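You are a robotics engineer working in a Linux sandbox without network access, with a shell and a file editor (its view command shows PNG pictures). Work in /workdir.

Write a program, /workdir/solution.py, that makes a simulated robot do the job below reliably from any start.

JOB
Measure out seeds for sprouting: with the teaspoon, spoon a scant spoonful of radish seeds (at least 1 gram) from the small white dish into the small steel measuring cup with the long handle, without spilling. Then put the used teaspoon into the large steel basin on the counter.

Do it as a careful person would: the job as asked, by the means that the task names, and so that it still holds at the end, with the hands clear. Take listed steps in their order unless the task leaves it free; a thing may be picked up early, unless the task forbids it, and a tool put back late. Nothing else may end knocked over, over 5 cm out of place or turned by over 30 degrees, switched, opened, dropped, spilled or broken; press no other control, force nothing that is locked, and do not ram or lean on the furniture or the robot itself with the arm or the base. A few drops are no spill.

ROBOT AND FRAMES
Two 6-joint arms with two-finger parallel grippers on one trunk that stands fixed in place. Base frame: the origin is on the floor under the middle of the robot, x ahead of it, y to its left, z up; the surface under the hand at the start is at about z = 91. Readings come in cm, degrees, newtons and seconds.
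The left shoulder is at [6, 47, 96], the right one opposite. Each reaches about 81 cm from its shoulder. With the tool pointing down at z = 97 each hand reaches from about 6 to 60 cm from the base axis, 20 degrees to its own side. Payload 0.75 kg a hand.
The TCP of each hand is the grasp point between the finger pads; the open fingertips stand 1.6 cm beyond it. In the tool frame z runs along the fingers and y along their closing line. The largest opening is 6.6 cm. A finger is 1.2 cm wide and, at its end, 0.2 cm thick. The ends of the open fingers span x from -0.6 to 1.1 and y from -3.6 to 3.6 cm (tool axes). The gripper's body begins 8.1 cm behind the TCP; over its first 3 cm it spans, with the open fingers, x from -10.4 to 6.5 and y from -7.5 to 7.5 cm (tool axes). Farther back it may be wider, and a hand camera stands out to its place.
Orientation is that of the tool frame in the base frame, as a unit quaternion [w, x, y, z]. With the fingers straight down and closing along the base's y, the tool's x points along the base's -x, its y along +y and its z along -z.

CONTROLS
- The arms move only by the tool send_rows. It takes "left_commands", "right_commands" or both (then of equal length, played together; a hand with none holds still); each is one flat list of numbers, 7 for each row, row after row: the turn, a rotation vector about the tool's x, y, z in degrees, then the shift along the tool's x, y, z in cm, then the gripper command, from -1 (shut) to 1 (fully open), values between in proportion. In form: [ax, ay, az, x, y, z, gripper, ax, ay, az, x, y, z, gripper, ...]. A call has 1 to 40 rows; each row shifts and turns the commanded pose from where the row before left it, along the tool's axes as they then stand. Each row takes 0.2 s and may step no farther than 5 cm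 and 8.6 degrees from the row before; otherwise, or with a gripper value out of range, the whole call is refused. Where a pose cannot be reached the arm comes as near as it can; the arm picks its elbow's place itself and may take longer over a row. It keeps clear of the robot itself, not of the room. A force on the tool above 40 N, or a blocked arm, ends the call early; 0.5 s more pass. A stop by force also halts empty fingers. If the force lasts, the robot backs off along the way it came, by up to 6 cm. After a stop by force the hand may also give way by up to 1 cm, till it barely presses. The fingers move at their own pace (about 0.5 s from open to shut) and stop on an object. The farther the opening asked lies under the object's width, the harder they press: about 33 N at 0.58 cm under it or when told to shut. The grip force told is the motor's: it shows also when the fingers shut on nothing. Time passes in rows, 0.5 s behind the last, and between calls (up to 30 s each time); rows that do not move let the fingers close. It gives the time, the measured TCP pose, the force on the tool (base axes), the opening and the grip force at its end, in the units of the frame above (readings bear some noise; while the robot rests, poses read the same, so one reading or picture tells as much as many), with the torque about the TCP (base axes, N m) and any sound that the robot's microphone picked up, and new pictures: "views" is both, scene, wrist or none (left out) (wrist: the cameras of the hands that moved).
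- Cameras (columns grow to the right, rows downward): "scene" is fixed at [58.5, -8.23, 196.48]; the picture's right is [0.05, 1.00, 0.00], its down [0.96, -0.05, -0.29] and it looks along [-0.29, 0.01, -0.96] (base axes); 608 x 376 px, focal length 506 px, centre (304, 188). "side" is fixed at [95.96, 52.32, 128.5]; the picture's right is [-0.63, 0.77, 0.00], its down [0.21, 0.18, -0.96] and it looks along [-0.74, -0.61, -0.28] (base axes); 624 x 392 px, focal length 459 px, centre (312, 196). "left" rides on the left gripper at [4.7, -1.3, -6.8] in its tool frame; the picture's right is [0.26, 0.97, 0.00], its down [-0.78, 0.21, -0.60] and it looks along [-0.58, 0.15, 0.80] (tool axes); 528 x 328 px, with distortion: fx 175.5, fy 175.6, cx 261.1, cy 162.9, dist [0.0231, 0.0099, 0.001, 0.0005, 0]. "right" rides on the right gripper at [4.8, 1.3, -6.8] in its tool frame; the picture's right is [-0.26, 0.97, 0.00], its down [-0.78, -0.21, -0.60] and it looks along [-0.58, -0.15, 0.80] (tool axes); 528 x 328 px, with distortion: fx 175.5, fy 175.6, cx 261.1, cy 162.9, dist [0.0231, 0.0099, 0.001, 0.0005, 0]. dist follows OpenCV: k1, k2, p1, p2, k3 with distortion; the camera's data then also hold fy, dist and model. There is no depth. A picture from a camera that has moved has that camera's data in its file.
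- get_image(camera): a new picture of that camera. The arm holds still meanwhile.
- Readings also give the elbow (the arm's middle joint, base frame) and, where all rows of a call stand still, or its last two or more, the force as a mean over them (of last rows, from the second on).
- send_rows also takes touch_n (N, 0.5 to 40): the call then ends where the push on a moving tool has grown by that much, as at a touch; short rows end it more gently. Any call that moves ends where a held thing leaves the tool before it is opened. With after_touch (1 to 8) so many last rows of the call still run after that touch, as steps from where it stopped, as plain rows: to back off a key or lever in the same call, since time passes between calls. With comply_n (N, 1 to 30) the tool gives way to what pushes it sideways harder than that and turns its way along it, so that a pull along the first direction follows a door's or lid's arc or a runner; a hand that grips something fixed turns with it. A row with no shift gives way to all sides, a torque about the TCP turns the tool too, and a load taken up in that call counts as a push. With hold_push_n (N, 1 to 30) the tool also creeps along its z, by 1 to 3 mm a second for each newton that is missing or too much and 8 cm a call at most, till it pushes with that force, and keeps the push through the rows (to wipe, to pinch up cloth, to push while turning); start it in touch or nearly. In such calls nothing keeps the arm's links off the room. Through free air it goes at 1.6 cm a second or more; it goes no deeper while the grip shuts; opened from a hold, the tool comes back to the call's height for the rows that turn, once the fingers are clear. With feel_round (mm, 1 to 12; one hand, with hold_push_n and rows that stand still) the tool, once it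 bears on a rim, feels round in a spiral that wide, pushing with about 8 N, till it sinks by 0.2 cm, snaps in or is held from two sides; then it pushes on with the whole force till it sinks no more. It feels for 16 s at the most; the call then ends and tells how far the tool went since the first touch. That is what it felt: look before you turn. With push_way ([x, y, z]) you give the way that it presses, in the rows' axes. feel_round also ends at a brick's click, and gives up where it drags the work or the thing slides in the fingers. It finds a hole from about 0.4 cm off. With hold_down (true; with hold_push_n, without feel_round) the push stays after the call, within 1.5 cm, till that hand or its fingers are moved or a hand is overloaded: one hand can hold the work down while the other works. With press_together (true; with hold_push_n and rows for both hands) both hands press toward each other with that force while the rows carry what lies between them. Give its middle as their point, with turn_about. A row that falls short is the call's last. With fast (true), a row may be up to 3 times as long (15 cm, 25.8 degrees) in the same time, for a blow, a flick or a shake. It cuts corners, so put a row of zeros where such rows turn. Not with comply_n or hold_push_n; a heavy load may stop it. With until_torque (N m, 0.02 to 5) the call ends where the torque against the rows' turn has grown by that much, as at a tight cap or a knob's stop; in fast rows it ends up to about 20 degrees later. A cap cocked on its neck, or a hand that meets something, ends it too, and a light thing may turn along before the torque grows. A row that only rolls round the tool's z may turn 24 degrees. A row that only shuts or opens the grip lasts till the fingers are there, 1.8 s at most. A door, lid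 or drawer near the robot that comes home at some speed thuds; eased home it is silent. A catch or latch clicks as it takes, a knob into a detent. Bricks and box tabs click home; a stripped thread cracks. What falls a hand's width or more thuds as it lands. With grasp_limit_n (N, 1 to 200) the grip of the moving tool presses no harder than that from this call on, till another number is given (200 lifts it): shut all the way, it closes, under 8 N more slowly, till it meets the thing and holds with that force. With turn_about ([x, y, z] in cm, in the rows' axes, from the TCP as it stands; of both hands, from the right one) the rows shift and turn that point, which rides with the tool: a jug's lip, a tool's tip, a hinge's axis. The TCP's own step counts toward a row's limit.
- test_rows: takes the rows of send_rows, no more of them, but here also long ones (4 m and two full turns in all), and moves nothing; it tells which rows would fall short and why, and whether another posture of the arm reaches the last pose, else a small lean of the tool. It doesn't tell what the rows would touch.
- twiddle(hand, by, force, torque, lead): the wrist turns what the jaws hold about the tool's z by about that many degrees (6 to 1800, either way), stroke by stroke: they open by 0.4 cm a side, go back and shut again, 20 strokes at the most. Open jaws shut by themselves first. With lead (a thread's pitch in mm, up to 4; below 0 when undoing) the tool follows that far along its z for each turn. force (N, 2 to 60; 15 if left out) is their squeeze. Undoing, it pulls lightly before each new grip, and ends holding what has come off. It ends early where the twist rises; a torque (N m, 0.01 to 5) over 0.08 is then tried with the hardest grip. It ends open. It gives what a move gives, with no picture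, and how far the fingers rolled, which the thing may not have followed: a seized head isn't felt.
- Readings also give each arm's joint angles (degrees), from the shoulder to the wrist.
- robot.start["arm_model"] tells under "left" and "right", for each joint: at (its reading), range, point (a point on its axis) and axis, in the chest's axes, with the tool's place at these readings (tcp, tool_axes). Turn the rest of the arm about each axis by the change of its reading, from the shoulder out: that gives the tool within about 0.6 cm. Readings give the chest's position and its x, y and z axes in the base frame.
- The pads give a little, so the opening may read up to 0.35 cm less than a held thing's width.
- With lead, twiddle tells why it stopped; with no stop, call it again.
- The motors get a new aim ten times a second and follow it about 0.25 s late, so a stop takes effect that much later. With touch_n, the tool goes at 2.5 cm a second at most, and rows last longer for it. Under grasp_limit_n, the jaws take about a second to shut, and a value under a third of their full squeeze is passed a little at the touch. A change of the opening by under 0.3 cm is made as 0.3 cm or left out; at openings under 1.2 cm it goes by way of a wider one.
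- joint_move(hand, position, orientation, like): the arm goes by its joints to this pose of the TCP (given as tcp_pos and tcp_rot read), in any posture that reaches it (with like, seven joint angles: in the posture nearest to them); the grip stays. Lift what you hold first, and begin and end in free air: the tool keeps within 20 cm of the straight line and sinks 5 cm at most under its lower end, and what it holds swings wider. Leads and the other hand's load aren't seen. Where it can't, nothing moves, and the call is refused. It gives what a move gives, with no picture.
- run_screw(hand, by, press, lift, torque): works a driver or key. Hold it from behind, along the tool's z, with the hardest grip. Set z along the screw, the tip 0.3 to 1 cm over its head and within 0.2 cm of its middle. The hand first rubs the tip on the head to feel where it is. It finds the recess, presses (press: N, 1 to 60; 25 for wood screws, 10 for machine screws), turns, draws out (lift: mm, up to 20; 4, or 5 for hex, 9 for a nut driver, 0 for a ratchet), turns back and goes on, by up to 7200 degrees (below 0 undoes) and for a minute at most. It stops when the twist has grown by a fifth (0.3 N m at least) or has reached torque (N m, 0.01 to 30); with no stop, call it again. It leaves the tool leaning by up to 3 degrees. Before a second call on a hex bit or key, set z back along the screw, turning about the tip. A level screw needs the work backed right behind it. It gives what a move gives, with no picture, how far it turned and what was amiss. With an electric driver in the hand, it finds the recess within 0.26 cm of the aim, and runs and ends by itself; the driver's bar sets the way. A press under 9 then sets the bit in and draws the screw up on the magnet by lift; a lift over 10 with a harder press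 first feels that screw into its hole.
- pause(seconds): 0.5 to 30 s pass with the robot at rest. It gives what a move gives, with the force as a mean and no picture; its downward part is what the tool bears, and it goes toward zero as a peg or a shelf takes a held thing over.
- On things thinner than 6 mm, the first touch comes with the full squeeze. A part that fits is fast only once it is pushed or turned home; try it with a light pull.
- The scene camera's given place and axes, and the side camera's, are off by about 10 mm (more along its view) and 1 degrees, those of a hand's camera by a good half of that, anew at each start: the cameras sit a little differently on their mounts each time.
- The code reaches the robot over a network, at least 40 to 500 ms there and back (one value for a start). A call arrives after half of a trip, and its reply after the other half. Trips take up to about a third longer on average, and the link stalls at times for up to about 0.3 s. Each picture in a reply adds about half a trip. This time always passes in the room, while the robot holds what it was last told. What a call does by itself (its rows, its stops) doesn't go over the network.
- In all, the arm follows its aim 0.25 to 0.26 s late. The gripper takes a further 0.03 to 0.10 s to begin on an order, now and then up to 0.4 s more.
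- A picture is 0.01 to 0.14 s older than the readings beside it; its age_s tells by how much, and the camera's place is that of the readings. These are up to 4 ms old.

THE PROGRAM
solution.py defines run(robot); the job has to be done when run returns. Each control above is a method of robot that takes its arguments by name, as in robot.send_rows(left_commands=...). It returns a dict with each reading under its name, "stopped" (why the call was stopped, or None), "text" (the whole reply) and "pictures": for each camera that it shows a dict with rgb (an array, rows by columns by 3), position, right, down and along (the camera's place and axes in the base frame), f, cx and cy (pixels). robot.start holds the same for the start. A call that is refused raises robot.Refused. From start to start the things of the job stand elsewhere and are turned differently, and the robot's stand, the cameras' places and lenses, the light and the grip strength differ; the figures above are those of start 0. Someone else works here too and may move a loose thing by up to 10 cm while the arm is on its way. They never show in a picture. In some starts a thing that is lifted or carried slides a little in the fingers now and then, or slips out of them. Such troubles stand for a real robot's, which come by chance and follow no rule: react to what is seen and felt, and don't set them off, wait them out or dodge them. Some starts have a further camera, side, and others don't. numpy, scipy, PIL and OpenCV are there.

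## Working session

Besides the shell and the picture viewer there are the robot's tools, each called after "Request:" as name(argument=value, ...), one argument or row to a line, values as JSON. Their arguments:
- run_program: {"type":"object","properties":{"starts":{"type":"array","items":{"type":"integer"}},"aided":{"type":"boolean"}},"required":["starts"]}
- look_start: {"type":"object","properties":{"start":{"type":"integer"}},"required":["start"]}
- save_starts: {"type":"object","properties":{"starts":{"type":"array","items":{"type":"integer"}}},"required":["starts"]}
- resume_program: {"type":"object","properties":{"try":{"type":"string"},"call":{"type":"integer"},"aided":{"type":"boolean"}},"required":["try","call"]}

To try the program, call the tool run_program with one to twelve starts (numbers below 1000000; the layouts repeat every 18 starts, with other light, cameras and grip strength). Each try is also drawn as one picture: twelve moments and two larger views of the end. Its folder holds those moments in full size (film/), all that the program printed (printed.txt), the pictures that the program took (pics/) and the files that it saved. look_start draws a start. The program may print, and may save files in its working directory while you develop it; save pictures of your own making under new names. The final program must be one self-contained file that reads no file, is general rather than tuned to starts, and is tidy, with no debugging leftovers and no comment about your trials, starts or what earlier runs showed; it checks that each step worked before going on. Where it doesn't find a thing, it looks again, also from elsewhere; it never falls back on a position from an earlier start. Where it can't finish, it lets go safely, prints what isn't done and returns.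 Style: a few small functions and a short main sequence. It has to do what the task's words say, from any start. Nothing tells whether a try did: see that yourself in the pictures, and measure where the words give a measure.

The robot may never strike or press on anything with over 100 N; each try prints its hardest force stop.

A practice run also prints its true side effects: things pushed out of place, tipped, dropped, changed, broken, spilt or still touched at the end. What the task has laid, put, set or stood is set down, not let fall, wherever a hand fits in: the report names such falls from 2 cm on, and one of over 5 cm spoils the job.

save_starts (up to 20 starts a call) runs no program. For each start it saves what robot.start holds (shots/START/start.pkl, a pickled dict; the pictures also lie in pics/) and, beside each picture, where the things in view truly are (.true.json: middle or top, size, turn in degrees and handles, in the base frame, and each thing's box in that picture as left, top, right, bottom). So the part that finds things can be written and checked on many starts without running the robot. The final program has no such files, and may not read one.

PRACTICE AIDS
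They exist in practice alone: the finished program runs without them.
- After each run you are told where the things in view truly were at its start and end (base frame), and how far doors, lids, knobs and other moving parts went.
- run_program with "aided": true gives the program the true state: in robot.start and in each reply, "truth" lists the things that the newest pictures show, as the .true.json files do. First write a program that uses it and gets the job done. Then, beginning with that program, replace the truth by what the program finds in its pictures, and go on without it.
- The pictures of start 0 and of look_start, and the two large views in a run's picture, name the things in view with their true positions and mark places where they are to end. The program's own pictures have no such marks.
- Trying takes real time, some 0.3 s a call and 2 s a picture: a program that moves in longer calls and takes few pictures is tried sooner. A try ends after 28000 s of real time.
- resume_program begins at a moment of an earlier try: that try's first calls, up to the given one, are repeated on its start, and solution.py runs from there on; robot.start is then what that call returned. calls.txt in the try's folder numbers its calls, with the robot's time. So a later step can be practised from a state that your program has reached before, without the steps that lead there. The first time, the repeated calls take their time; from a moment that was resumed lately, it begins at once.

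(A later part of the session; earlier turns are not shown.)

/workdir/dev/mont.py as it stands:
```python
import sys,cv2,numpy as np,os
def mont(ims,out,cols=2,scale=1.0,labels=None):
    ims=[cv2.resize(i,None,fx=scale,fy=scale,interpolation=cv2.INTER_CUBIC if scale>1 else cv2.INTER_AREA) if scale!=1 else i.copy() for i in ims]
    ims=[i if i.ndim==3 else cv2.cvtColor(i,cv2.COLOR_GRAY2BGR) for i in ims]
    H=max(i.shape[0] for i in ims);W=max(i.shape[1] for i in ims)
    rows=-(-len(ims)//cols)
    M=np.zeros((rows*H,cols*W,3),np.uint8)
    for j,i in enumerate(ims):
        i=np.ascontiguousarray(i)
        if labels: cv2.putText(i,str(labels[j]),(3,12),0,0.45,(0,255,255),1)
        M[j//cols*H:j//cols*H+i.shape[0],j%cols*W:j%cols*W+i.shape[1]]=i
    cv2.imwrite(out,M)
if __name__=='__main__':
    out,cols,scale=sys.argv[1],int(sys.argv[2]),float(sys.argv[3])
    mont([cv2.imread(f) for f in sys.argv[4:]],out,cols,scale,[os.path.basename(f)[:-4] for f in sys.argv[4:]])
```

```bash
cd /workdir && cat src/c_arm.py
```

```text
# ---------------------------------------------------------------- the arms

UPPER_ARM, FOREARM, HAND, CRANK = 30.594, 30.0, 20.0, 11.31
# The elbow is kept bent: near full stretch the joints' friction reads as a force that stops the arm.
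JOINT_RANGE = np.array([[-120, -60, 40, -150, 12, -172], [120, 68, 165, 150, 124, 172]])
JOINT_PLAY = np.array([0.1, 1.0, 0.5, 0.12, 0.22, 0.15])
SHOULDER_UP = np.array([0, -1, -0.25, 0, 0, 0])
# How far off the joints' zeros, the camera's mount and the robot's stand are likely to be.
LIKELY_ERRORS = np.array([1.8, 0.7, 0.7, 2, 2, 2, 0.4, 0.4, 0.4, 0.5, 0.5, 0.5, 0.4, 0.4, 1, 2, 2, 0.6])
OPEN, AJAR, SHUT = 1.0, -0.1, -1.0


def forward(q):
    return (turn(Z, q[0]) @ turn(Y, q[1] + CRANK) @ shift(UPPER_ARM * Z) @ turn(Y, q[2] - CRANK) @ shift(FOREARM * Z)
            @ turn(Z, q[3]) @ turn(Y, q[4]) @ turn(Z, q[5]) @ shift(HAND * Z))


def backward(T):
    """Joint angles for a tool pose given from the shoulder; out of reach, the elbow comes out straight."""
    wrist = apply(T, -HAND * Z)
    bend = np.arccos(np.clip((wrist @ wrist - UPPER_ARM ** 2 - FOREARM ** 2) / (2 * UPPER_ARM * FOREARM), -1, 1))
    lift = bearing([wrist[2], norm(wrist[:2])]) - bearing([UPPER_ARM + FOREARM * np.cos(bend), FOREARM * np.sin(bend)])
    R = turn(Y, -lift - np.degrees(bend)) @ turn(Z, -bearing(wrist)) @ T
    return np.array([bearing(wrist), lift - CRANK, np.degrees(bend) + CRANK,
                     bearing(R[:, 2]), bearing([R[2, 2], norm(R[:2, 2])]), bearing([-R[2, 0], R[2, 1]])])


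def by_joints(stations):
    return [q for a, b in zip(stations, stations[1:])
            for q in np.linspace(a, b, int(max(abs(b - a) / [3, 3, 4, 5, 5, 7])) + 2)[1:]]


class Arm:
    """One arm, with what has been learnt of its errors. `hold` is the tool's pose in the frame of a held spoon."""

    def __init__(self, robot, side, counter):
        self.robot, self.side, self.counter = robot, side, counter
        self.sign = -1 if side == 'left' else 1
        self.shoulder = shift([6, -47 * self.sign, 96] - COUNTER)
        self.errors, self.calibrated = np.zeros(18), False
        self.hold, self.loaded, self.grip = None, False, OPEN
        self.read(robot.start)
        self.aim, self.slack = self.q, np.zeros(6)
        self.mount = inv(self.pose()) @ camera_pose(robot.get_image(camera=side)['pictures'][side])

    def read(self, reply):
        T = shift(reply[self.side + '_tcp_pos'] - COUNTER)
        T[:3, :3] = Rotation.from_quat(np.roll(reply[self.side + '_tcp_rot'], -1)).as_matrix()
        self.q, self.width = backward(inv(self.shoulder) @ T), reply[self.side + '_grip_width']

    def pose(self, q=None):
        return nudge(self.errors[12:]) @ self.shoulder @ forward((self.q if q is None else q) + self.errors[:6])

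    def joints(self, pose):
        return backward(inv(nudge(self.errors[12:]) @ self.shoulder) @ pose) - self.errors[:6]

    def camera(self, q):
        return self.pose(q) @ self.mount @ nudge(self.errors[6:12])

    def heading(self, point):
        return bearing(point - self.shoulder[:3, 3])

    def above(self, pose, height=HOVER):
        """A pose swung up by about this height; shoulder and elbow turn the same way, so their friction cancels."""
        return self.pose(self.joints(pose) + SHOULDER_UP * 50 * height / norm((pose - self.shoulder)[:3, 3]))

    def clearance(self, pose, hold, entered=None):
        """The room left round the hand and its spoon. The spoon and fingertips may come close to a vessel they enter."""
        ends = FINGERTIPS if hold is None else np.vstack([FINGERTIPS, apply(inv(hold), SPOON_POINTS)])
        return min(self.counter.clearance(apply(pose, HAND_POINTS)), self.counter.clearance(apply(pose, ends), entered))

    def ease(self, poses, hold=None, entered=None):
        """Up to 1 where the arm takes all poses with room to spare, 0 at a joint's limit or an obstacle."""
        ease = 1
        for pose in poses:
            q = self.joints(pose)
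            ease = min(ease, min(q - JOINT_RANGE[0]) / 18, min(JOINT_RANGE[1] - q) / 8)
            if ease <= 0:
                return 0
            ease = min(ease, np.interp(self.clearance(pose, hold, entered), (-0.7, 0.15, 1.5), (0, 0.1, 1)))
        return ease

    def play(self, path):
        """Run through joint angles, taking up each joint's play where it changes direction."""
        rows = []
        for move in np.diff([self.q, *path], axis=0):
            slack = np.clip(self.slack + 8 * move, -1, 1)
            aim = self.aim + move + JOINT_PLAY * (slack - self.slack)
            poses = [forward(self.aim)] + between([forward(self.aim), forward(aim)], 4.8, 8.4)
            steps = [inv(A) @ B for A, B in zip(poses, poses[1:])]
            rows += [[*rotvec(step), *step[:3, 3], self.grip] for step in steps]
            self.aim, self.slack = aim, slack
        for part in np.array_split(rows, len(rows) // 40 + 1):
            reply = self.robot.send_rows(**{self.side + '_commands': part.ravel().tolist()})
            self.read(reply)
            stopped = reply['stopped'] or 'out of reach' in reply['text'] and 'out of reach'
            if stopped:
                self.aim, self.slack = self.q, np.zeros(6)
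            if self.hold is not None and (self.width < 0.12 or 'left the tool' in reply['text']):
                self.hold, self.loaded, self.counter.spoon_fell = None, False, True
                raise Trouble(f'the teaspoon slipped from the {self.side} hand')
            if stopped:
                raise Trouble(f'the {self.side} arm did not arrive: {stopped}')

    def follow(self, poses, cm=1.0, degrees=4.0):
        self.play([self.joints(pose) for pose in between([self.pose(), *poses], cm, degrees)])

    def travel(self, pose):
        """Carry a spoon straight to a pose if the way is free; else swing there, high enough to pass over things."""
        def room(poses):
            return np.array([min(self.clearance(raised(at, -sag), self.hold) for at in poses) for sag in (0, 2.5)])

        ends, goal = [self.pose(), pose], self.joints(pose)
        line, needed = between(ends, 1.5, 5), np.minimum(room(ends) - 0.3, 3)
        if self.loaded or self.hold is not None and self.ease(line) > 0.7 * self.ease(ends) and all(room(line) > needed):
            return self.follow([pose], 1.5, 5)
        for first, last in sorted(product((0, 6, 12, 18, 26), repeat=2), key=sum):
            path = by_joints([self.q, self.q + first * SHOULDER_UP, goal + last * SHOULDER_UP, goal])
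            if all(room([self.pose(q) for q in path]) > needed):
                break
        note('travel', first, last, needed, room([self.pose(q) for q in path]))
        self.play(path)

    def settle(self, pose):
        """Travel to a pose and make good what the soft joints fall short by."""
        self.travel(pose)
        for _ in range(2):
            if norm((self.pose() - pose)[:3, 3]) > 0.15:
                self.follow([pose])

    def touch_down(self, pose):
        """Sink to a pose on a surface, aiming a little below it, which the soft joints turn into a light touch."""
        self.follow([self.above(pose, 1)], cm=0.6)
        note('near', (self.pose() - self.above(pose, 1))[:3, 3])
        self.follow([self.above(pose, -0.5)], cm=0.2)
        note('touch', (self.pose() - pose)[:3, 3])

    def set_grip(self, grip):
        self.grip = grip
        self.play([self.q] * 3)

    def withdraw(self):
        """Come straight up from among the things."""
        if self.pose()[2, 3] < 15:
            self.follow([self.above(self.pose(), 10)])

    def rest(self):
        aside = self.shoulder @ shift([24, 0, 18]) @ turn(Y, 165)
        if norm(self.pose() - aside) > 4:
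            self.travel(aside)

    def look(self):
        view = View(self.robot.get_image(camera=self.side)['pictures'][self.side])
        view.q = backward(inv(self.shoulder) @ view.place @ inv(self.mount))
        view.place = self.camera(view.q)
        for side in (1, -1):
            view.hide(apply(self.pose(view.q), finger_points(self.width, side)))
        return view

    def look_at(self, point, distance, spin=140, tilt=0, roll=0):
        """Aim the camera at a point from above, leaning out as far as the reach demands, and take a picture."""
        over = shift(point) @ turn(Z, self.heading(point)) @ turn(X, roll)
        sight = turn(Y, 21) @ shift(-self.mount[:3, 3] * [1, -1, 1])
        poses = [over @ turn(Y, 180 - tilt - more) @ turn(Z, spin) @ shift(-(distance + back) * Z) @ sight
                 for back in (0, 4) for more in range(0, 50, 4)]
        self.grip = OPEN
        self.travel(easiest(poses, lambda pose: self.ease([pose]), 'look from above'))
        return self.look()

    def calibrate(self, vessel):
        """Learn the arm's errors from how a vessel's rim appears from many sides."""
        if self.calibrated:
            return
        place = self.counter.place(vessel)
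        views = [self.look_at(place + vessel.height * Z, distance + 1.4 * vessel.radius, spin, tilt, roll)
                 for distance, spin, tilt, roll in CALIBRATION_VIEWS]
        for _ in range(2):
            rims = [(view.q, rim[1]) for view in views if (rim := trace_rim(view, vessel, place))]

            def misfit(x):
                self.errors = x * LIKELY_ERRORS
                return np.hstack([x] + [rim_misfit(self.camera(q), rays, vessel, place) for q, rays in rims])

            fit = least_squares(misfit, self.errors / LIKELY_ERRORS)
            self.errors = fit.x * LIKELY_ERRORS
            for view in views:
                view.place = self.camera(view.q)
        self.rest()
        self.calibrated = len(rims) >= 6 and fit.cost < 6 * len(rims) and not self.counter.has_moved(vessel)
        note('calibrate', self.side, len(rims), fit.cost, self.errors, views=views, vessel=vessel, place=place)
        if not self.calibrated:
            self.errors = np.zeros(18)
            raise Trouble(f'the views of the {vessel.name} do not agree')


# Distance, spin, outward tilt and sideways roll of the camera.
CALIBRATION_VIEWS = [(11, -50, 0, -15), (20, -100, 0, 20), (12, -150, 30, 0), (11, -140, 0, -20), (12, -60, 30, -25),
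                     (20, 0, 0, 0), (11, 70, 0, 20), (11, 145, 0, 15), (18, 135, 30, -10), (12, 50, 10, -25)]
```

```bash
cd /workdir && cat src/d_job.py; cat dev/build.py; ls dev
```

```text
# ---------------------------------------------------------------- the things on the counter

class Counter:
    """Where the things stand, and in which directions the spoon has already ploughed through the seeds."""

    def __init__(self, robot):
        self.robot, self.poses, self.sighted, self.front = robot, {SPOON: shift(MIDDLE_OF_WORK - 7 * X)}, {}, None
        self.furrows, self.spoon_fell = [], False

    def place(self, thing):
        return self.poses[thing][:3, 3]

    def walls(self, entered):
        """Centre, inner radius, outer radius and height of all that stands in the way."""
        for thing, pose in self.poses.items():
            if thing not in (SPOON, entered):
                yield pose[:3, 3], 11 if thing is BASIN else -9, thing.radius + 0.3, thing.height + 0.2
            if thing is CUP:
                yield from ((apply(pose, x * X), -9, 1.7, thing.height + 0.2) for x in (6, 8.5, 11))

    def clearance(self, points, entered=None):
        least = BACK_OF_WORK - points[:, 0].max()
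        for centre, inner, outer, height in self.walls(entered):
            r = norm(points[:, :2] - centre[:2], axis=1)
            least = min(least, np.maximum(np.maximum(r - outer, inner - r), points[:, 2] - height).min())
        return least

    def room_for(self, spoon):
        """1 or more where the spoon can lie well clear of the front edge and of the other things."""
        points = apply(spoon, SPOON_POINTS)
        return min(points[:, 0].min() - self.front, self.clearance(points),
                   norm(spoon[:3, 3] - self.place(BASIN)) - BASIN.radius) / 3

    def look(self):
        return View(self.robot.get_image(camera='scene')['pictures']['scene'])

    def find_vessels(self, views):
        """Find the vessels anew, going on to further views while one is missing."""
        self.poses = {SPOON: self.poses[SPOON]}
        for view in views:
            for vessel in [vessel for vessel in VESSELS if vessel not in self.poses]:
                score, pose = match(view, vessel, MIDDLE_OF_WORK, 42, self.poses)
                note('survey', vessel.name, score, pose[:2, 3])
                if score > vessel.least_score:
                    self.sighted[vessel] = pose[:3, 3]
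                    self.poses[vessel] = pose @ turn(Z, handle_bearing(view, pose[:3, 3]) if vessel is CUP else 0)
            if len(self.poses) > len(VESSELS):
                self.front = front_edge(view, self.place(BASIN) + [-7, 15, 0])
                note('front', self.front)
                return
        raise Trouble('cannot find the ' + ' or the '.join(vessel.name for vessel in VESSELS if vessel not in self.poses))

    def has_moved(self, vessel):
        """Whether the fixed camera now sees a vessel elsewhere; if so, its place follows."""
        view = self.look()
        score, pose = match(view, vessel, self.sighted[vessel], 12, self.poses)
        way = pose[:3, 3] - self.sighted[vessel]
        note('moved?', vessel.name, score, way, view=view, place=self.place(vessel))
        if norm(way) < 0.9:
            return False
        if score < vessel.least_score:
            raise Trouble(f'the {vessel.name} is not where it was')
        self.sighted[vessel], self.poses[vessel] = pose[:3, 3], shift(way) @ self.poses[vessel]
        return True


def overviews(left, right):
    """The counter from the fixed camera, then from each hand."""
    yield left.counter.look()
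    for arm, aside in ((left, 0), (left, 20), (right, -20)):
        view = arm.look_at(MIDDLE_OF_WORK + aside * Y, 35)
        arm.rest()
        yield view


def locate(arm, vessel, spin=140):
    """Look closely at a vessel and correct its place."""
    place = arm.counter.place(vessel)
    view = arm.look_at(place + vessel.height * Z, 6 + 1.7 * vessel.radius, spin)
    rim = trace_rim(view, vessel, place)
    note('locate', vessel.name, rim and rim[0] - place, spin, views=[view], vessel=vessel, place=place)
    if not rim:
        raise Trouble(f'the {vessel.name} is not where it was')
    place[:] = rim[0]
    return view


# ---------------------------------------------------------------- handling the spoon

def grasp(x, lean, yaw=0):
    """The tool's pose in the spoon's frame: fingertips on the counter at x, leaning so far toward the bowl."""
    height = 0.9 * abs(np.sin(np.radians(lean)))
    return shift([x, 0, height]) @ turn(Z, yaw) @ turn(Y, 180 - lean) @ shift(-1.6 * Z)


SCOOPING_HOLDS = [grasp(-3.2, lean) for lean in (40, 35, 44, 48, 30, 25)]
CARRYING_HOLDS = [grasp(*way) for way in product((-2.5, -1, -4.5), (0, 15, -15, 30, -30, 40), (0, 180))]


def ease_of_grasp(arm, spoon, holds):
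    return max(arm.ease([spoon @ hold, raised(spoon @ hold, HOVER)]) for hold in holds)


def locate_spoon(arm, near):
    """Whether a close look shows the spoon near a place; if so, its pose is corrected."""
    view = arm.look_at(near, 19)
    score, spoon = fit_spoon(view, match(view, SPOON, near, 3)[1], ON_COUNTER)
    note('spoon', arm.side, score, spoon[:3, 3], bearing(spoon[:, 0]), view=view, spoon=spoon)
    if score > SPOON.least_score:
        arm.counter.poses[SPOON] = spoon
    return score > SPOON.least_score


def find_spoon(*arms):
    """Check the likeliest spot closely: round where the spoon last lay, in the basin, anywhere on the counter."""
    counter = arms[0].counter
    for view in overviews(*arms):
        for near, reach, others in ((counter.place(SPOON) * [1, 1, 0], 14, counter.poses),
                                    (counter.place(BASIN) + BASIN_FLOOR * Z, 4, ()), (MIDDLE_OF_WORK, 30, counter.poses)):
            score, spoon = match(view, SPOON, near, reach, others)
            note('sought', reach, score, spoon[:2, 3], bearing(spoon[:, 0]), view=view, spoon=spoon)
            nearer = min(arms, key=lambda arm: norm((arm.shoulder - spoon)[:3, 3]))
            if score > 0.32 and locate_spoon(nearer, spoon[:3, 3]):
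                return counter.poses[SPOON]
            nearer.rest()
    raise Trouble('cannot find the teaspoon')


def hover_over_spoon(arm, holds):
    """Bring the open fingers above the spoon, looking twice if it seems gone by then; give the hold to take."""
    spoon = arm.counter.poses[SPOON]
    hold = easiest(holds, lambda hold: ease_of_grasp(arm, spoon, [hold]), 'grasp the teaspoon')
    for _ in range(2):
        if not locate_spoon(arm, spoon[:3, 3]) or norm((arm.counter.poses[SPOON] - spoon) * [7, 0, 0, 1]) > 2.5:
            raise Trouble('the teaspoon is not where it was')
        arm.grip = AJAR
        arm.settle(arm.above(arm.counter.poses[SPOON] @ hold))
        view = arm.look()
        score, seen = fit_spoon(view, arm.counter.poses[SPOON], ON_COUNTER / 2)
        note('hover', score, (inv(spoon) @ seen)[:2, 3], bearing((inv(spoon) @ seen)[:, 0]), view=view, spoon=seen)
        if score > 0.45:
            break
    return hold


def pick_up(arm, holds):
    hold = hover_over_spoon(arm, holds)
    spoon = arm.counter.poses[SPOON]
    arm.touch_down(spoon @ hold)
    if (arm.pose() - spoon @ hold)[2, 3] > 0.8:
        raise Trouble('something keeps the fingers from the teaspoon')
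    arm.set_grip(SHUT)
    measured, width = inv(spoon) @ arm.pose(), arm.width
    note('width', width, 2 * np.interp(apply(measured, 1.6 * Z)[0], *HANDLE[:, :2].T))
    if abs(width - 2 * np.interp(apply(measured, 1.6 * Z)[0], *HANDLE[:, :2].T)) > 0.27:
        arm.set_grip(AJAR)
        raise Trouble("the fingers missed the teaspoon's handle")
    arm.hold = shift((measured - hold)[:3, 3] * [1, 0, 1]) @ hold @ turn(Y, rotvec(inv(hold) @ measured)[1])
    note('grasped', arm.side, arm.width, (measured - hold)[:3, 3], rotvec(measured @ inv(hold)), arm=arm)
    arm.follow([arm.above(arm.pose(), HOVER + 0.5)])
    note('lifted', arm.width, arm=arm)
    if abs(arm.width - width) > 0.035:
        set_down(arm, spoon)
        raise Trouble('the teaspoon turned in the fingers')


def set_down(arm, spoon):
    arm.travel(arm.above(spoon @ arm.hold))
    note('over', arm.width, arm=arm)
    arm.touch_down(spoon @ arm.hold)
    note('down', arm.width, (arm.pose() - spoon @ arm.hold)[:3, 3], arm=arm)
    arm.hold, arm.counter.poses[SPOON], arm.counter.spoon_fell = None, spoon, False
    arm.set_grip(AJAR)
    arm.follow([arm.above(arm.pose())])


def lay_out(arm, taker, holds):
    """Lay the held spoon on the counter, toward the taker, where that can get it by one of the holds."""
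    def ease(spoon):
        room = arm.counter.room_for(spoon)
        if room > 0:
            room = min(room, ease_of_grasp(arm, spoon, [arm.hold]))
        return min(room, ease_of_grasp(taker, spoon, holds)) if room > 0 else 0

    toward = arm.pose() + (taker.shoulder - arm.shoulder) / 2
    spots = product(arm.counter.front + np.arange(2, 24, 1.5), np.arange(-14, 24, 1.5), range(-180, 180, 15))
    spoons = sorted((shift([x, y]) @ turn(Z, yaw) for x, y, yaw in spots), key=lambda s: norm(s @ arm.hold - toward))
    set_down(arm, easiest(spoons, ease, 'lay the teaspoon out'))


def take_spoon(arm, holds, *arms):
    """Get the spoon into this hand by one of the holds; if it lies badly for that, either arm first lays it out."""
    if not holds:
        raise Trouble('the vessel is out of reach')
    spoon = find_spoon(*arms)
    if ease_of_grasp(arm, spoon, holds) < 0.25:
        helper = max(arms, key=lambda helper: ease_of_grasp(helper, spoon, CARRYING_HOLDS))
        make_way(helper, arms)
        pick_up(helper, CARRYING_HOLDS)
        lay_out(helper, arm, holds)
    make_way(arm, arms)
    pick_up(arm, holds)


def make_way(worker, arms):
    for arm in set(arms) - {worker}:
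        arm.rest()


def spoon_paths(arm, vessel, strokes, rolls=(0,)):
    """Spoon poses for strokes given as (tip ahead of the vessel's centre, tip's height, pitch), from many sides."""
    place = arm.counter.place(vessel)
    return [[shift(place) @ turn(Z, arm.heading(place) + yaw) @ shift([ahead, 0, height]) @ turn(X, roll * max(pitch, 0) / 60)
             @ turn(Y, pitch) @ shift(-TIP) for ahead, height, pitch in stroke]
            for roll in rolls for stroke in strokes for yaw in sorted(range(-180, 180, 10), key=abs)]


def best_holds(arm, holds, vessel, strokes):
    """Those of the holds that best suit the first of the strokes that the arm can make."""
    for stroke in strokes:
        paths = spoon_paths(arm, vessel, [stroke])
        eases = [max(arm.ease(path @ hold, hold, vessel) for path in paths) for hold in holds]
        if max(eases) > 0.25:
            return [hold for hold, ease in zip(holds, eases) if ease > 0.6 * max(eases)]
    return []


def come_over(arm, vessel, strokes, rolls=(0,), avoid=()):
    """Carry the spoon level to above a vessel, following it if it is moved; give the stroke's poses from there on."""
    def ease(path):
        apart = [0.3 + norm(path[0][:, 0] - way) for way in avoid]
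        return min(apart + [2 * arm.ease(path @ arm.hold, arm.hold, vessel)])

    for _ in range(3):
        path = easiest(spoon_paths(arm, vessel, strokes, rolls), ease, f'reach into the {vessel.name}')
        arm.settle(path[0] @ arm.hold)
        note('above', vessel.name, arm.width, len(path), arm=arm)
        if not arm.counter.has_moved(vessel):
            return path
    raise Trouble(f'the {vessel.name} keeps moving')


# ---------------------------------------------------------------- the job

# The tip bears ever more on the dish's floor; the pitch is as flat as the near rim, under the handle, lets it be.
ABOVE = (2, 9, -4)
SWEEP = [(-1, 0.5, 53), (0, 0.4, 45), (1, 0.2, 39), (2, 0, 34.5), (3.15, -0.2, 31)]
RISE = [(3.25, 1.1, 23), (3.3, 3, 11), (3.2, 4.5, 0), (3, 6, -4), ABOVE]
SCOOPS = [[ABOVE, (SWEEP[i][0], 6, SWEEP[i][2] - 15), *SWEEP[i:], *RISE] for i in range(3)]
POUR = [ABOVE, (0.8, 7, 6), (0.2, 4.7, 30), (-0.3, 3.2, 48), (-0.4, 2.8, 62), (-0.3, 3.2, 48), (0, 7, 30), ABOVE]
SET_DOWNS = [[(7 + 2 * off, 14.5, 0), (7 + off, BASIN_FLOOR + TIP[2], 0)] for off in (0, -0.7, 0.7, -1.5, 1.5)]


def scoop(arm):
    """Fill the spoon from the dish; each further spoonful is dug from another side and a little deeper."""
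    furrows = arm.counter.furrows
    path = come_over(arm, DISH, SCOOPS, avoid=furrows)
    arm.loaded = True
    arm.follow(raised(path @ arm.hold, -0.25 * min(len(furrows), 2)), cm=0.4, degrees=2)
    furrows.append(path[0][:, 0])
    note('risen', arm.width, arm=arm)


def tip_out(arm, vessel):
    arm.follow(come_over(arm, vessel, [POUR], rolls=(0, 15, -15, 30, -30)) @ arm.hold, cm=0.5, degrees=3)
    arm.loaded = False
    note('poured', arm.width, arm=arm)


def basin_hand(left, right):
    """The arm that can lay the spoon in the basin, and the holds by which it can."""
    holds = best_holds(left, CARRYING_HOLDS, BASIN, SET_DOWNS)
    return (left, holds) if holds else (right, best_holds(right, CARRYING_HOLDS, BASIN, SET_DOWNS))


def seeds_in_cup(left, right):
    """A gram of seeds still lies scattered; where they hide a good patch of the cup's floor, there are more."""
    view, floor = locate(left, CUP), grid(0.3 * Z, 31, 0.1)
    light = np.exp(view.read(floor + left.counter.place(CUP))[1] / 1.5) - 40
    light = cv2.GaussianBlur(light, (0, 0), 1.5)[norm(floor, axis=-1) < 3.1]
    note('seeds', 0.01 * np.sum(light < 0.4 * np.nanmedian(light)), np.isnan(light).sum())
    return 0.01 * np.sum(light < 0.4 * np.nanmedian(light)) > 1.8


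def measure_out_seeds(left, right):
    if len(left.counter.furrows) >= 4:
        raise Trouble('too few seeds show in the measuring cup')
    taker, holds = basin_hand(left, right)
    locate(left, DISH)
    take_spoon(left, best_holds(left, SCOOPING_HOLDS, DISH, SCOOPS[1:]), left, right)
    scoop(left)
    tip_out(left, CUP)
    lay_out(left, taker, holds)


def spoon_in_basin(left, right):
    view = left.counter.look()
    score = match(view, SPOON, left.counter.place(BASIN), 4)[0]
    note('laid?', score, view=view)
    return score > 0.32 and not left.counter.spoon_fell


def put_spoon_in_basin(left, right):
    arm, holds = basin_hand(left, right)
    take_spoon(arm, holds, left, right)
    set_down(arm, come_over(arm, BASIN, SET_DOWNS)[-1])


def free_hands(left, right):
    """Lift both hands out of the way; a held spoon is laid down, after its seeds have gone back into the dish."""
    for arm in (left, right):
        arm.withdraw()
        if arm.loaded:
            with suppress(Trouble):
                tip_out(arm, DISH)
        if arm.hold is not None:
            lay_out(arm, arm, [arm.hold])
        arm.rest()


def achieve(goal, step, left, right):
    """Repeat a step until its goal shows as reached; each try begins with empty hands and a fresh look."""
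    for _ in range(14):
        try:
            free_hands(left, right)
            left.counter.find_vessels(overviews(left, right))
            right.calibrate(BASIN)
            left.calibrate(DISH)
            if goal(left, right):
                return True
            step(left, right)
        except Trouble as trouble:
            print(f'Setback: {trouble}.')
            note('TROUBLE', str(trouble), left.width, right.width)
    return False


def run(robot):
    counter = Counter(robot)
    arms = Arm(robot, 'left', counter), Arm(robot, 'right', counter)
    if not achieve(seeds_in_cup, measure_out_seeds, *arms):
        print('Not done: the seeds are not measured out, and the teaspoon is not in the basin.')
    elif not achieve(spoon_in_basin, put_spoon_in_basin, *arms):
        print('Not done: the teaspoon is not in the basin.')
    with suppress(Trouble):
        free_hands(*arms)
import sys,re
src=''.join(open(f'/workdir/src/{n}.py').read() for n in ('a_geo','b_see','c_arm','d_job'))
if 'final' in sys.argv:
    src=re.sub(r'(?m)^ *note\(.*\n','',src)
else:
    src+=open('/workdir/dev/hooks.py').read()
    for f in sys.argv[1:]: src+='\n'+open(f'/workdir/dev/{f}').read()
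open('/workdir/solution.py','w').write(src);print(src.count('\n'),'lines')
004_start0_ba.pkl
004_start12_ba.pkl
004_start9_ba.pkl
an2.py
ba.py
base.py
build.py
cam.py
e1.py
e2.py
e3.py
e4.py
e5.py
e6.py
e7.py
ed1.py
ed2.py
ed3.py
ed4.py
ed5.py
fit.py
fit2.py
g7.py
geo.py
head.py
hooks.py
kin.py
lag.py
lib1.py
load.py
mont.py
n.sh
sub.py
t_b.py
t_edge.py
t_fk.py
t_hov.py
t_laid.py
t_laid2.py
t_plan.py
t_rim.py
t_scene.py
t_seed.py
t_when.py
v_2nd.py
v_cup.py
v_dish.py
v_maps.py
v_res.py
v_w.py
x_a.py
x_f.py
x_g.py
x_peek.py
x_re.py
x_s2.py
x_s3.py
x_scoop.py
x_setup.py
x_touch.py
```

```bash
cd /workdir && cat dev/hooks.py dev/n.sh dev/load.py dev/t_when.py dev/t_laid2.py dev/v_res.py dev/sub.py
```

```text
import pickle, traceback
np.set_printoptions(precision=2, suppress=True, linewidth=250)
DEV = dict(n=0, robot=None, log=[], t=0, out=open('notes.txt', 'w', buffering=1), F=0, calls=open('moves.txt', 'w', buffering=1))
_View = View.__init__
def _vi(self, picture):
    _View(self, picture)
    self.picture, self.truth = picture, DEV.get('truth')
View.__init__ = _vi

def _draw(view, pts, name):
    im = cv2.resize(np.ascontiguousarray(view.picture['rgb'][..., ::-1]), None, fx=2, fy=2)
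    for P, c in pts:
        for u in view.pixels(P): cv2.circle(im, tuple(np.rint(2 * u + .5).astype(int).tolist()), 1, c, -1)
    cv2.imwrite(f'v{DEV["n"]:03d}_{name}.jpg', im)

def _slim(v): return dict(picture=v.picture, place=v.place, q=getattr(v, 'q', None), mask=np.packbits(np.isnan(v.maps[0])), truth=v.truth)

def note(tag, *a, views=(), vessel=None, place=None, view=None, spoon=None, arm=None):
    if tag == 'ease' and a[1] >= 1 or tag == 'travel' and all(a[3] > a[2]): return
    DEV['n'] += 1
    a = [round(float(x), 2) if isinstance(x, (float, np.floating)) else x for x in a]
    e = dict(tag=tag, a=a, n=DEV['n'], views=[_slim(v) for v in views], place=None if place is None else place.copy(), spoon=spoon, view=view and _slim(view))
    for i, v in enumerate(views):
        rim = trace_rim(v, vessel, place)
        _draw(v, [(place + vessel.height * Z + circle(30) * vessel.radius, (0, 255, 0))] + ([(apply(v.place, rim[1]), (0, 0, 255))] if rim else []), f'{tag}{i}')
    if view is not None:
        _draw(view, [(apply(spoon, spoon_outline(0)), (0, 255, 0))] if spoon is not None else [], tag)
    if arm is not None and DEV.get('more', True):
        v = arm.look()
        S = None if arm.hold is None else arm.pose() @ inv(arm.hold)
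        _draw(v, [] if S is None else [(apply(S, spoon_outline(0)), (0, 255, 0))], tag)
        e.update(view=_slim(v), spoon=S, hold=arm.hold, pose=arm.pose())
        t = {t['name']: t for t in v.truth or []}.get('teaspoon')
        if t and S is not None: a += ['TRUE', t['centre'], t['yaw'], t.get('tilt'), 'EST', apply(S, [0, 0, .7]) + COUNTER, round(bearing(S[:, 0])), round(np.degrees(np.arccos(min(1, S[2, 2]))))]
    print(DEV['n'], DEV['t'], tag, *a, f'F{DEV["F"]:.0f}', file=DEV['out'])
    DEV['F'] = 0
    DEV['log'].append(e)

class _Spy:
    def __init__(self, robot): self.r = robot
    def __getattr__(self, k):
        f = getattr(self.r, k)
        if k not in ('send_rows', 'get_image', 'pause'): return f
        def g(**kw):
            r = f(**kw)
            DEV['t'], DEV['truth'] = r.get('time', DEV['t']), r.get('truth')
            for s in ('left', 'right'):
                if s + '_commands' in kw:
                    DEV['F'] = max(DEV['F'], norm(r[s + '_contact_force']))
                    print(r['time'], s[0], len(kw[s + '_commands']) // 7, *r[s + '_joint angles'], '|', *r[s + '_contact_force'], '|', *r[s + '_ft_torque'], '|', r[s + '_grip_width'], r[s + '_gripper_force'], 'F', round(norm(r[s + '_contact_force'])), (r['stopped'] or '')[:70], file=DEV['calls'])
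            if k == 'send_rows' and (r['stopped'] and 'was asked' not in r['stopped'] or 'sound' in r['text'] or 'short' in r['text']): print('TEXT', r['time'], [l for l in r['text'].split(chr(10)) if not l.startswith(('left', 'right', 'chest', 'time'))], file=DEV['out'])
            return r
        return g

_run = run
def run(robot):
    try: _run(_Spy(robot))
    except Exception: traceback.print_exc(file=DEV['out']); print(traceback.format_exc()[-400:])
    finally: pickle.dump(DEV['log'], open('log.pkl', 'wb'))
#!/bin/bash
# brief notes
for r in "$@"; do echo "== $r"; grep -v -E ' (survey|front|locate|ease|near|width|calibrate) ' /workdir/runs/$r/notes.txt | sed -e 's/; the commanded pose.*//; s/(the readings.*//; s/  */ /g; s/\[ /[/g' | cut -c1-170; done
import pickle,json,time,sys,glob
from mont import mont
exec(''.join(open(f'/workdir/src/{n}.py').read() for n in ('a_geo','b_see','c_arm','d_job')))
np.set_printoptions(precision=2,suppress=True,linewidth=200)
NOTES=[]
def note(tag,*a,**k): NOTES.append((tag,*a))
def unslim(d):
    v=View(d['picture']);v.place=d['place'];v.q=d['q'];v.picture=d['picture'];v.truth={t['name']:t for t in d['truth'] or []}
    v.maps[:,np.unpackbits(d['mask']).reshape(v.maps.shape[1:])>0]=np.nan
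    return v
def truth(s):
    T={t['name']:t for t in json.load(open(f'/workdir/shots/{s}/pics/000_scene.true.json'))['things']}
    return {BASIN:shift(T['basin']['top'][:2]),DISH:shift(T['radish seed dish']['centre'][:2]),CUP:shift(T['measuring cup']['centre'][:2])@shift(-4.35*X),SPOON:shift(T['teaspoon']['centre'][:2])@turn(Z,T['teaspoon']['yaw'])}
from load import *
for r in sys.argv[1:]:
  for f in sorted(glob.glob(f'../runs/{r}/log.pkl')):
    last={}
    for e in pickle.load(open(f,'rb')):
        for d in e['views']+[e['view']]*bool(e['view']):
            for t in d['truth'] or []:
                if t['name']=='teaspoon' or 'centre' not in t: continue
                p=np.r_[t['centre'],t.get('yaw',0)/10]
                if t['name'] in last and norm(p-last[t['name']][0])>0.35: print(f.split('/')[2],t['name'],last[t['name']][1],'->',e['n'],e['tag'],p-last[t['name']][0])
                last[t['name']]=p,(e['n'],e['tag'])
import load
from load import *
def ridge(view,B):
    P=view.read(grid(B+0.7*Z,60,0.15))[1]
    return P
D=[]
for f in sorted(glob.glob(f'../runs/031*/log.pkl')):
    L=pickle.load(open(f,'rb'))
    B=[e for e in L if e['tag']=='survey' and e['a'][0]=='basin'][0]['a'][2];B=np.r_[B,0]
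    for e in L:
        if e['tag']=='laid': D.append((1,unslim(e['view']),B))
        if e['tag']=='calibrate' and e['a'][0]=='right': D+=[(0,unslim(e['views'][i]),B) for i in (5,7)]
        if e['tag']=='end': D.append((2+any(e['tag']=='laid' for e in L),unslim(e['view']),B))
for look in ((1,0,2),(0,-3,0),(0,-6,0),(0,-4,2),(0,-3,3),(0,-2,4)):
    S=load.SPOON=SPOON._replace(look=look);o=[[],[],[],[]]
    for k,v,B in D:
        s,p=match(v,S,B,4);o[k].append((s,fit_spoon(v,p,ON_COUNTER)[0]))
    print(look,'wrist empty max',np.max(o[0],0),'laid min',np.min(o[1],0),'| scene',np.max(o[2],0),np.min(o[3],0))
from load import *
ims=[];lab=[]
for r in sys.argv[1:]:
  for f in sorted(glob.glob(f'../runs/{r}/log.pkl')):
    L=pickle.load(open(f,'rb'));on=0
    for e in L:
        if e['tag']=='poured': on=1
        if e['tag']=='locate' and 'cup' in e['a'][0] and on==1 and e['a'][1] is not None:
            v=unslim(e['views'][0]);uv=v.pixels(grid(e['place']+e['a'][1]+0.3*Z,90,0.044)).astype('f4');on=2
            o=cv2.remap(v.picture['rgb'][...,::-1],uv[...,0],uv[...,1],cv2.INTER_CUBIC).astype('f4')
            m=np.percentile(o[50:150,50:150],70);ims.append(np.clip(o*130/m,0,255).astype('u1'));lab.append(f"{f.split('/')[2]}")
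        if e['tag']=='spoon' and on==2:
            v=unslim(e['view']);uv=v.pixels(apply(e['spoon'],grid(np.array([4.45,0,.4]),90,0.035))).astype('f4');on=0
            o=cv2.remap(v.picture['rgb'][...,::-1],uv[...,0],uv[...,1],cv2.INTER_CUBIC).astype('f4')
            ims.append(np.clip(o*1.6,0,255).astype('u1'));lab.append('')
mont(ims,'../pics/m.png',8,1,lab)
def sub(f,*pairs):
    f='/workdir/src/'+f+'.py' if '/' not in f else f
    s=open(f).read()
    for a,b in pairs:
        assert s.count(a)==1,(a,s.count(a))
        s=s.replace(a,b)
    open(f,'w').write(s)
def cut(f,a,b,new):
    f=f'/workdir/src/{f}.py';s=open(f).read();i,j=s.index(a),s.index(b);open(f,'w').write(s[:i]+new+s[j:])
```

```bash
cd /workdir && dev/n.sh 037_start9; cd dev; python3 t_when.py '037*' | head -80
```

```text
== 037_start9
5 56.9 moved? basin 0.73 [0. 0. 0.] F24
7 107.4 moved? seed dish 0.77 [0. 0. 0.] F24
10 116.8 seeds 0.0 0 F0
12 120.8 sought 14 0.48 [36.8 15.2] -80.0 F0
13 124.8 spoon left 0.81 [36.98 14.87 0. ] -81.3 F17
15 126.9 spoon left 0.78 [36.95 14.77 0. ] -81.28 F15
16 132.9 hover 0.66 [0.29 -0.04] 0.07 F15
18 137.7 touch [-0.17 0.05 -0.02] F9
20 139.3 grasped left 0.73 [-0.1 -0.19 -0.02] [-0.21 0.34 -0.04] TRUE [35.7, 14.9, 91.7] -81.0 0 EST [36.76 14.75 91.7 ] -81 0 F0
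21 141.6 lifted 0.73 TRUE [36.3, 14.5, 94.5] -81.0 12 EST [37.32 14.32 95.75] -82 5 F9
22 145.5 above seed dish 0.73 12 TRUE [40.7, 23.3, 98.2] -34.0 12 EST [41.75 23.09 99.58] -33 4 F3
23 145.5 moved? seed dish 0.75 [0. 0. 0.] F0
24 163.2 risen 0.7 TRUE [40.3, 23.5, 99.9] -35.0 7 EST [41.81 22.94 99.78] -34 4 F22
25 168.1 above measuring cup 0.59 8 TRUE [45.5, 39.2, 99.0] -68.0 3 EST [47.09 37.53 99.71] -68 4 F13
26 168.1 moved? measuring cup 0.65 [0. 0.2 0. ] F0
27 180.4 poured 0.54 TRUE [45.2, 39.8, 98.9] -68.0 1 EST [46.95 37.74 99.5 ] -68 4 F22
28 189.0 over 0.54 TRUE [29.4, 4.1, 95.1] -91.0 4 EST [30.49 1.87 95.73] -91 5 F6
30 193.9 touch [0.04 0.15 0.22] F13
31 193.9 down 0.54 [0.04 0.15 0.22] TRUE [29.1, 4.9, 91.7] -90.0 0 EST [30.21 2.65 91.95] -90 0 F0
37 217.4 seeds 1.67 0 F0
39 221.1 sought 14 0.73 [30.35 5.1 ] -90.0 F0
40 226.1 spoon left 0.79 [30.25 4.74 0. ] -89.89 F16
41 228.2 spoon left 0.78 [30.25 4.77 0. ] -89.91 F17
42 235.9 hover 0.67 [-0.09 -0.12] 0.6 F16
44 240.8 touch [-0.02 -0.08 -0.06] F13
46 242.4 grasped left 0.73 [0.08 -0.07 -0.06] [-0.29 -0.23 0.5 ] TRUE [29.1, 4.9, 91.7] -90.0 0 EST [30.21 4.77 91.7 ] -89 0 F0
47 244.8 lifted 0.7 TRUE [29.5, 4.7, 95.7] -90.0 4 EST [30.65 4.18 95.76] -90 5 F9
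48 254.8 above seed dish 0.59 12 TRUE [38.4, 18.7, 98.6] 16.0 6 EST [40.92 18.87 99.36] 16 4 F16
49 254.8 moved? seed dish 0.68 [0. 0. 0.] F0
50 272.4 risen 0.59 TRUE [38.5, 18.6, 99.7] 16.0 13 EST [41.03 18.79 99.57] 16 4 F20
51 278.5 above measuring cup 0.59 8 TRUE [41.5, 35.2, 99.8] -19.0 14 EST [44.01 34.45 99.75] -19 4 F13
52 278.5 moved? measuring cup 0.72 [0.4 -0.4 0. ] F0
53 291.1 poured 0.59 TRUE [41.4, 35.4, 99.6] -18.0 13 EST [43.91 34.73 99.62] -18 4 F21
54 298.4 over 0.54 TRUE [29.1, 4.1, 95.0] -91.0 10 EST [30.2 2.04 95. ] -91 4 F5
56 302.8 touch [0.16 0.09 0.15] F12
57 302.8 down 0.54 [0.16 0.09 0.15] TRUE [29.2, 4.7, 91.7] -90.0 0 EST [30.35 2.59 91.86] -89 0 F0
63 325.6 seeds 1.79 0 F0
65 329.3 sought 14 0.7 [30.35 5.1 ] -90.0 F0
66 334.4 spoon left 0.81 [30.39 4.58 0. ] -89.8 F16
67 336.5 spoon left 0.78 [30.38 4.6 0. ] -89.59 F17
68 345.3 hover 0.66 [0.05 -0.16] 0.28 F16
70 349.8 touch [-0.06 0.16 -0.05] F11
72 351.4 grasped left 0.81 [-0.22 0.13 -0.06] [-0.35 0.02 0.58] TRUE [29.3, 4.7, 91.7] -91.0 0 EST [30.55 4.6 91.7 ] -89 0 F0
73 353.7 lifted 0.78 TRUE [29.6, 4.2, 96.0] -91.0 5 EST [30.78 4.03 95.94] -90 5 F10
75 366.8 above seed dish 0.7 12 TRUE [41.6, 16.0, 99.0] 56.0 2 EST [42.96 16.15 99.47] 56 4 F24
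76 366.8 moved? seed dish 0.71 [0. 0. 0.] F0
77 384.6 risen 0.7 TRUE [41.9, 15.7, 99.5] 56.0 10 EST [43.33 15.87 99.12] 56 4 F24
78 391.3 above measuring cup 0.68 8 TRUE [42.1, 35.1, 99.3] -18.0 7 EST [44.16 34.59 99.31] -18 4 F14
79 391.3 moved? measuring cup 0.7 [0. -0.2 0. ] F0
80 404.1 poured 0.68 TRUE [41.8, 35.4, 99.8] -18.0 8 EST [43.87 34.85 99.77] -18 4 F21
81 411.4 over 0.65 TRUE [28.9, 3.7, 94.8] -91.0 6 EST [29.99 2.09 94.88] -91 3 F5
83 415.9 touch [0.04 0.09 -0.01] F10
84 415.9 down 0.65 [0.04 0.09 -0.01] TRUE [29.1, 4.1, 91.7] -90.0 2 EST [30.21 2.59 91.7 ] -90 0 F0
90 439.0 seeds 4.71 0 F0
95 451.0 laid? 0.19 F0
96 451.0 sought 14 0.75 [30.35 4.3 ] -90.0 F0
97 463.2 spoon left 0.8 [30.27 3.96 0. ] -90.07 F15
98 477.1 spoon right 0.75 [30.87 4.53 0. ] -92.89 F12
99 486.2 hover 0.51 [-0.49 0.27] -1.07 F25
101 491.0 touch [-0.03 -0.1 -0.12] F21
103 492.6 grasped right 0.41 [0.03 -0.62 -0.14] [-0.78 -0.81 -0.07] TRUE [28.9, 4.2, 91.7] -88.0 11 EST [30.24 4.56 91.7 ] -93 1 F0
104 494.6 lifted 0.41 TRUE [29.6, 4.7, 95.1] -88.0 14 EST [31. 5.13 95.06] -93 4 F7
TEXT 497.5 ['stopped in row 5 (right hand): the held thing left the tool
105 497.5 TROUBLE the teaspoon slipped from the right hand 6.59 0.0 F4
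110 503.1 laid? 0.16 F0
111 503.1 sought 14 0.75 [26.87 4.73] 50.0 F0
112 513.7 spoon left 0.68 [26.29 4.14 0. ] 52.38 F14
113 528.3 spoon right 0.67 [26.51 4.34 0. ] 49.25 F12
114 535.8 hover 0.59 [0.06 0.17] -2.48 F27
116 540.4 touch [0.08 -0.23 -0.08] F14
118 542.0 grasped right 0.65 [-0.07 -0.53 -0.09] [-0.74 0.61 -0.03] TRUE [25.8, 4.2, 91.7] 51.0 176 EST [26.93 3.98 91.7 ] 49 1 F0
119 544.2 lifted 0.65 TRUE [25.9, 4.8, 95.6] 51.0 177 EST [27.06 4.64 95.48] 49 4 F9
120 551.2 above basin 0.59 2 TRUE [44.1, -13.0, 105.4] 42.0 172 EST [45.39 -12.73 105.6 ] 41 0 F27
121 551.2 moved? basin 0.65 [0. 0. 0.] F0
122 554.4 over 0.59 TRUE [44.6, -12.3, 95.8] 42.0 176 EST [45.88 -12.16 95.99] 41 4 F11
124 558.9 touch [-0.04 -0.12 0.06] F12
125 558.9 down 0.62 [-0.04 -0.12 0.06] TRUE [44.1, -13.1, 92.2] 42.0 176 EST [45.34 -12.91 92.16] 41 0 F0
130 570.8 laid? 0.59 F0
037_start0 steel basin (57, 'down') -> 62 laid? [-0.7 -0.3  0.   0. ]
037_start10 steel basin (102, 'down') -> 107 laid? [0.3 0.3 0.  0.1]
037_start11 steel basin (58, 'down') -> 63 laid? [-0.2 -0.6  0.   0.1]
037_start13 steel basin (83, 'down') -> 88 laid? [-0.4 -0.2  0.   0.1]
037_start16 steel basin (56, 'down') -> 61 laid? [-0.2 -0.5  0.   0.1]
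037_start3 steel basin (121, 'down') -> 126 laid? [0.4 0.4 0.  0.1]
037_start6 steel basin (56, 'down') -> 61 laid? [-0.1  0.5  0.   0. ]
```

```bash
cd /workdir && d=runs/037_start9; python3 dev/mont.py pics/m.png 3 0.55 $d/v021* $d/v022* $d/v024* $d/v025* $d/v027* $d/v048* $d/v050* $d/v051* $d/v077*
```

```text
(no output)
```

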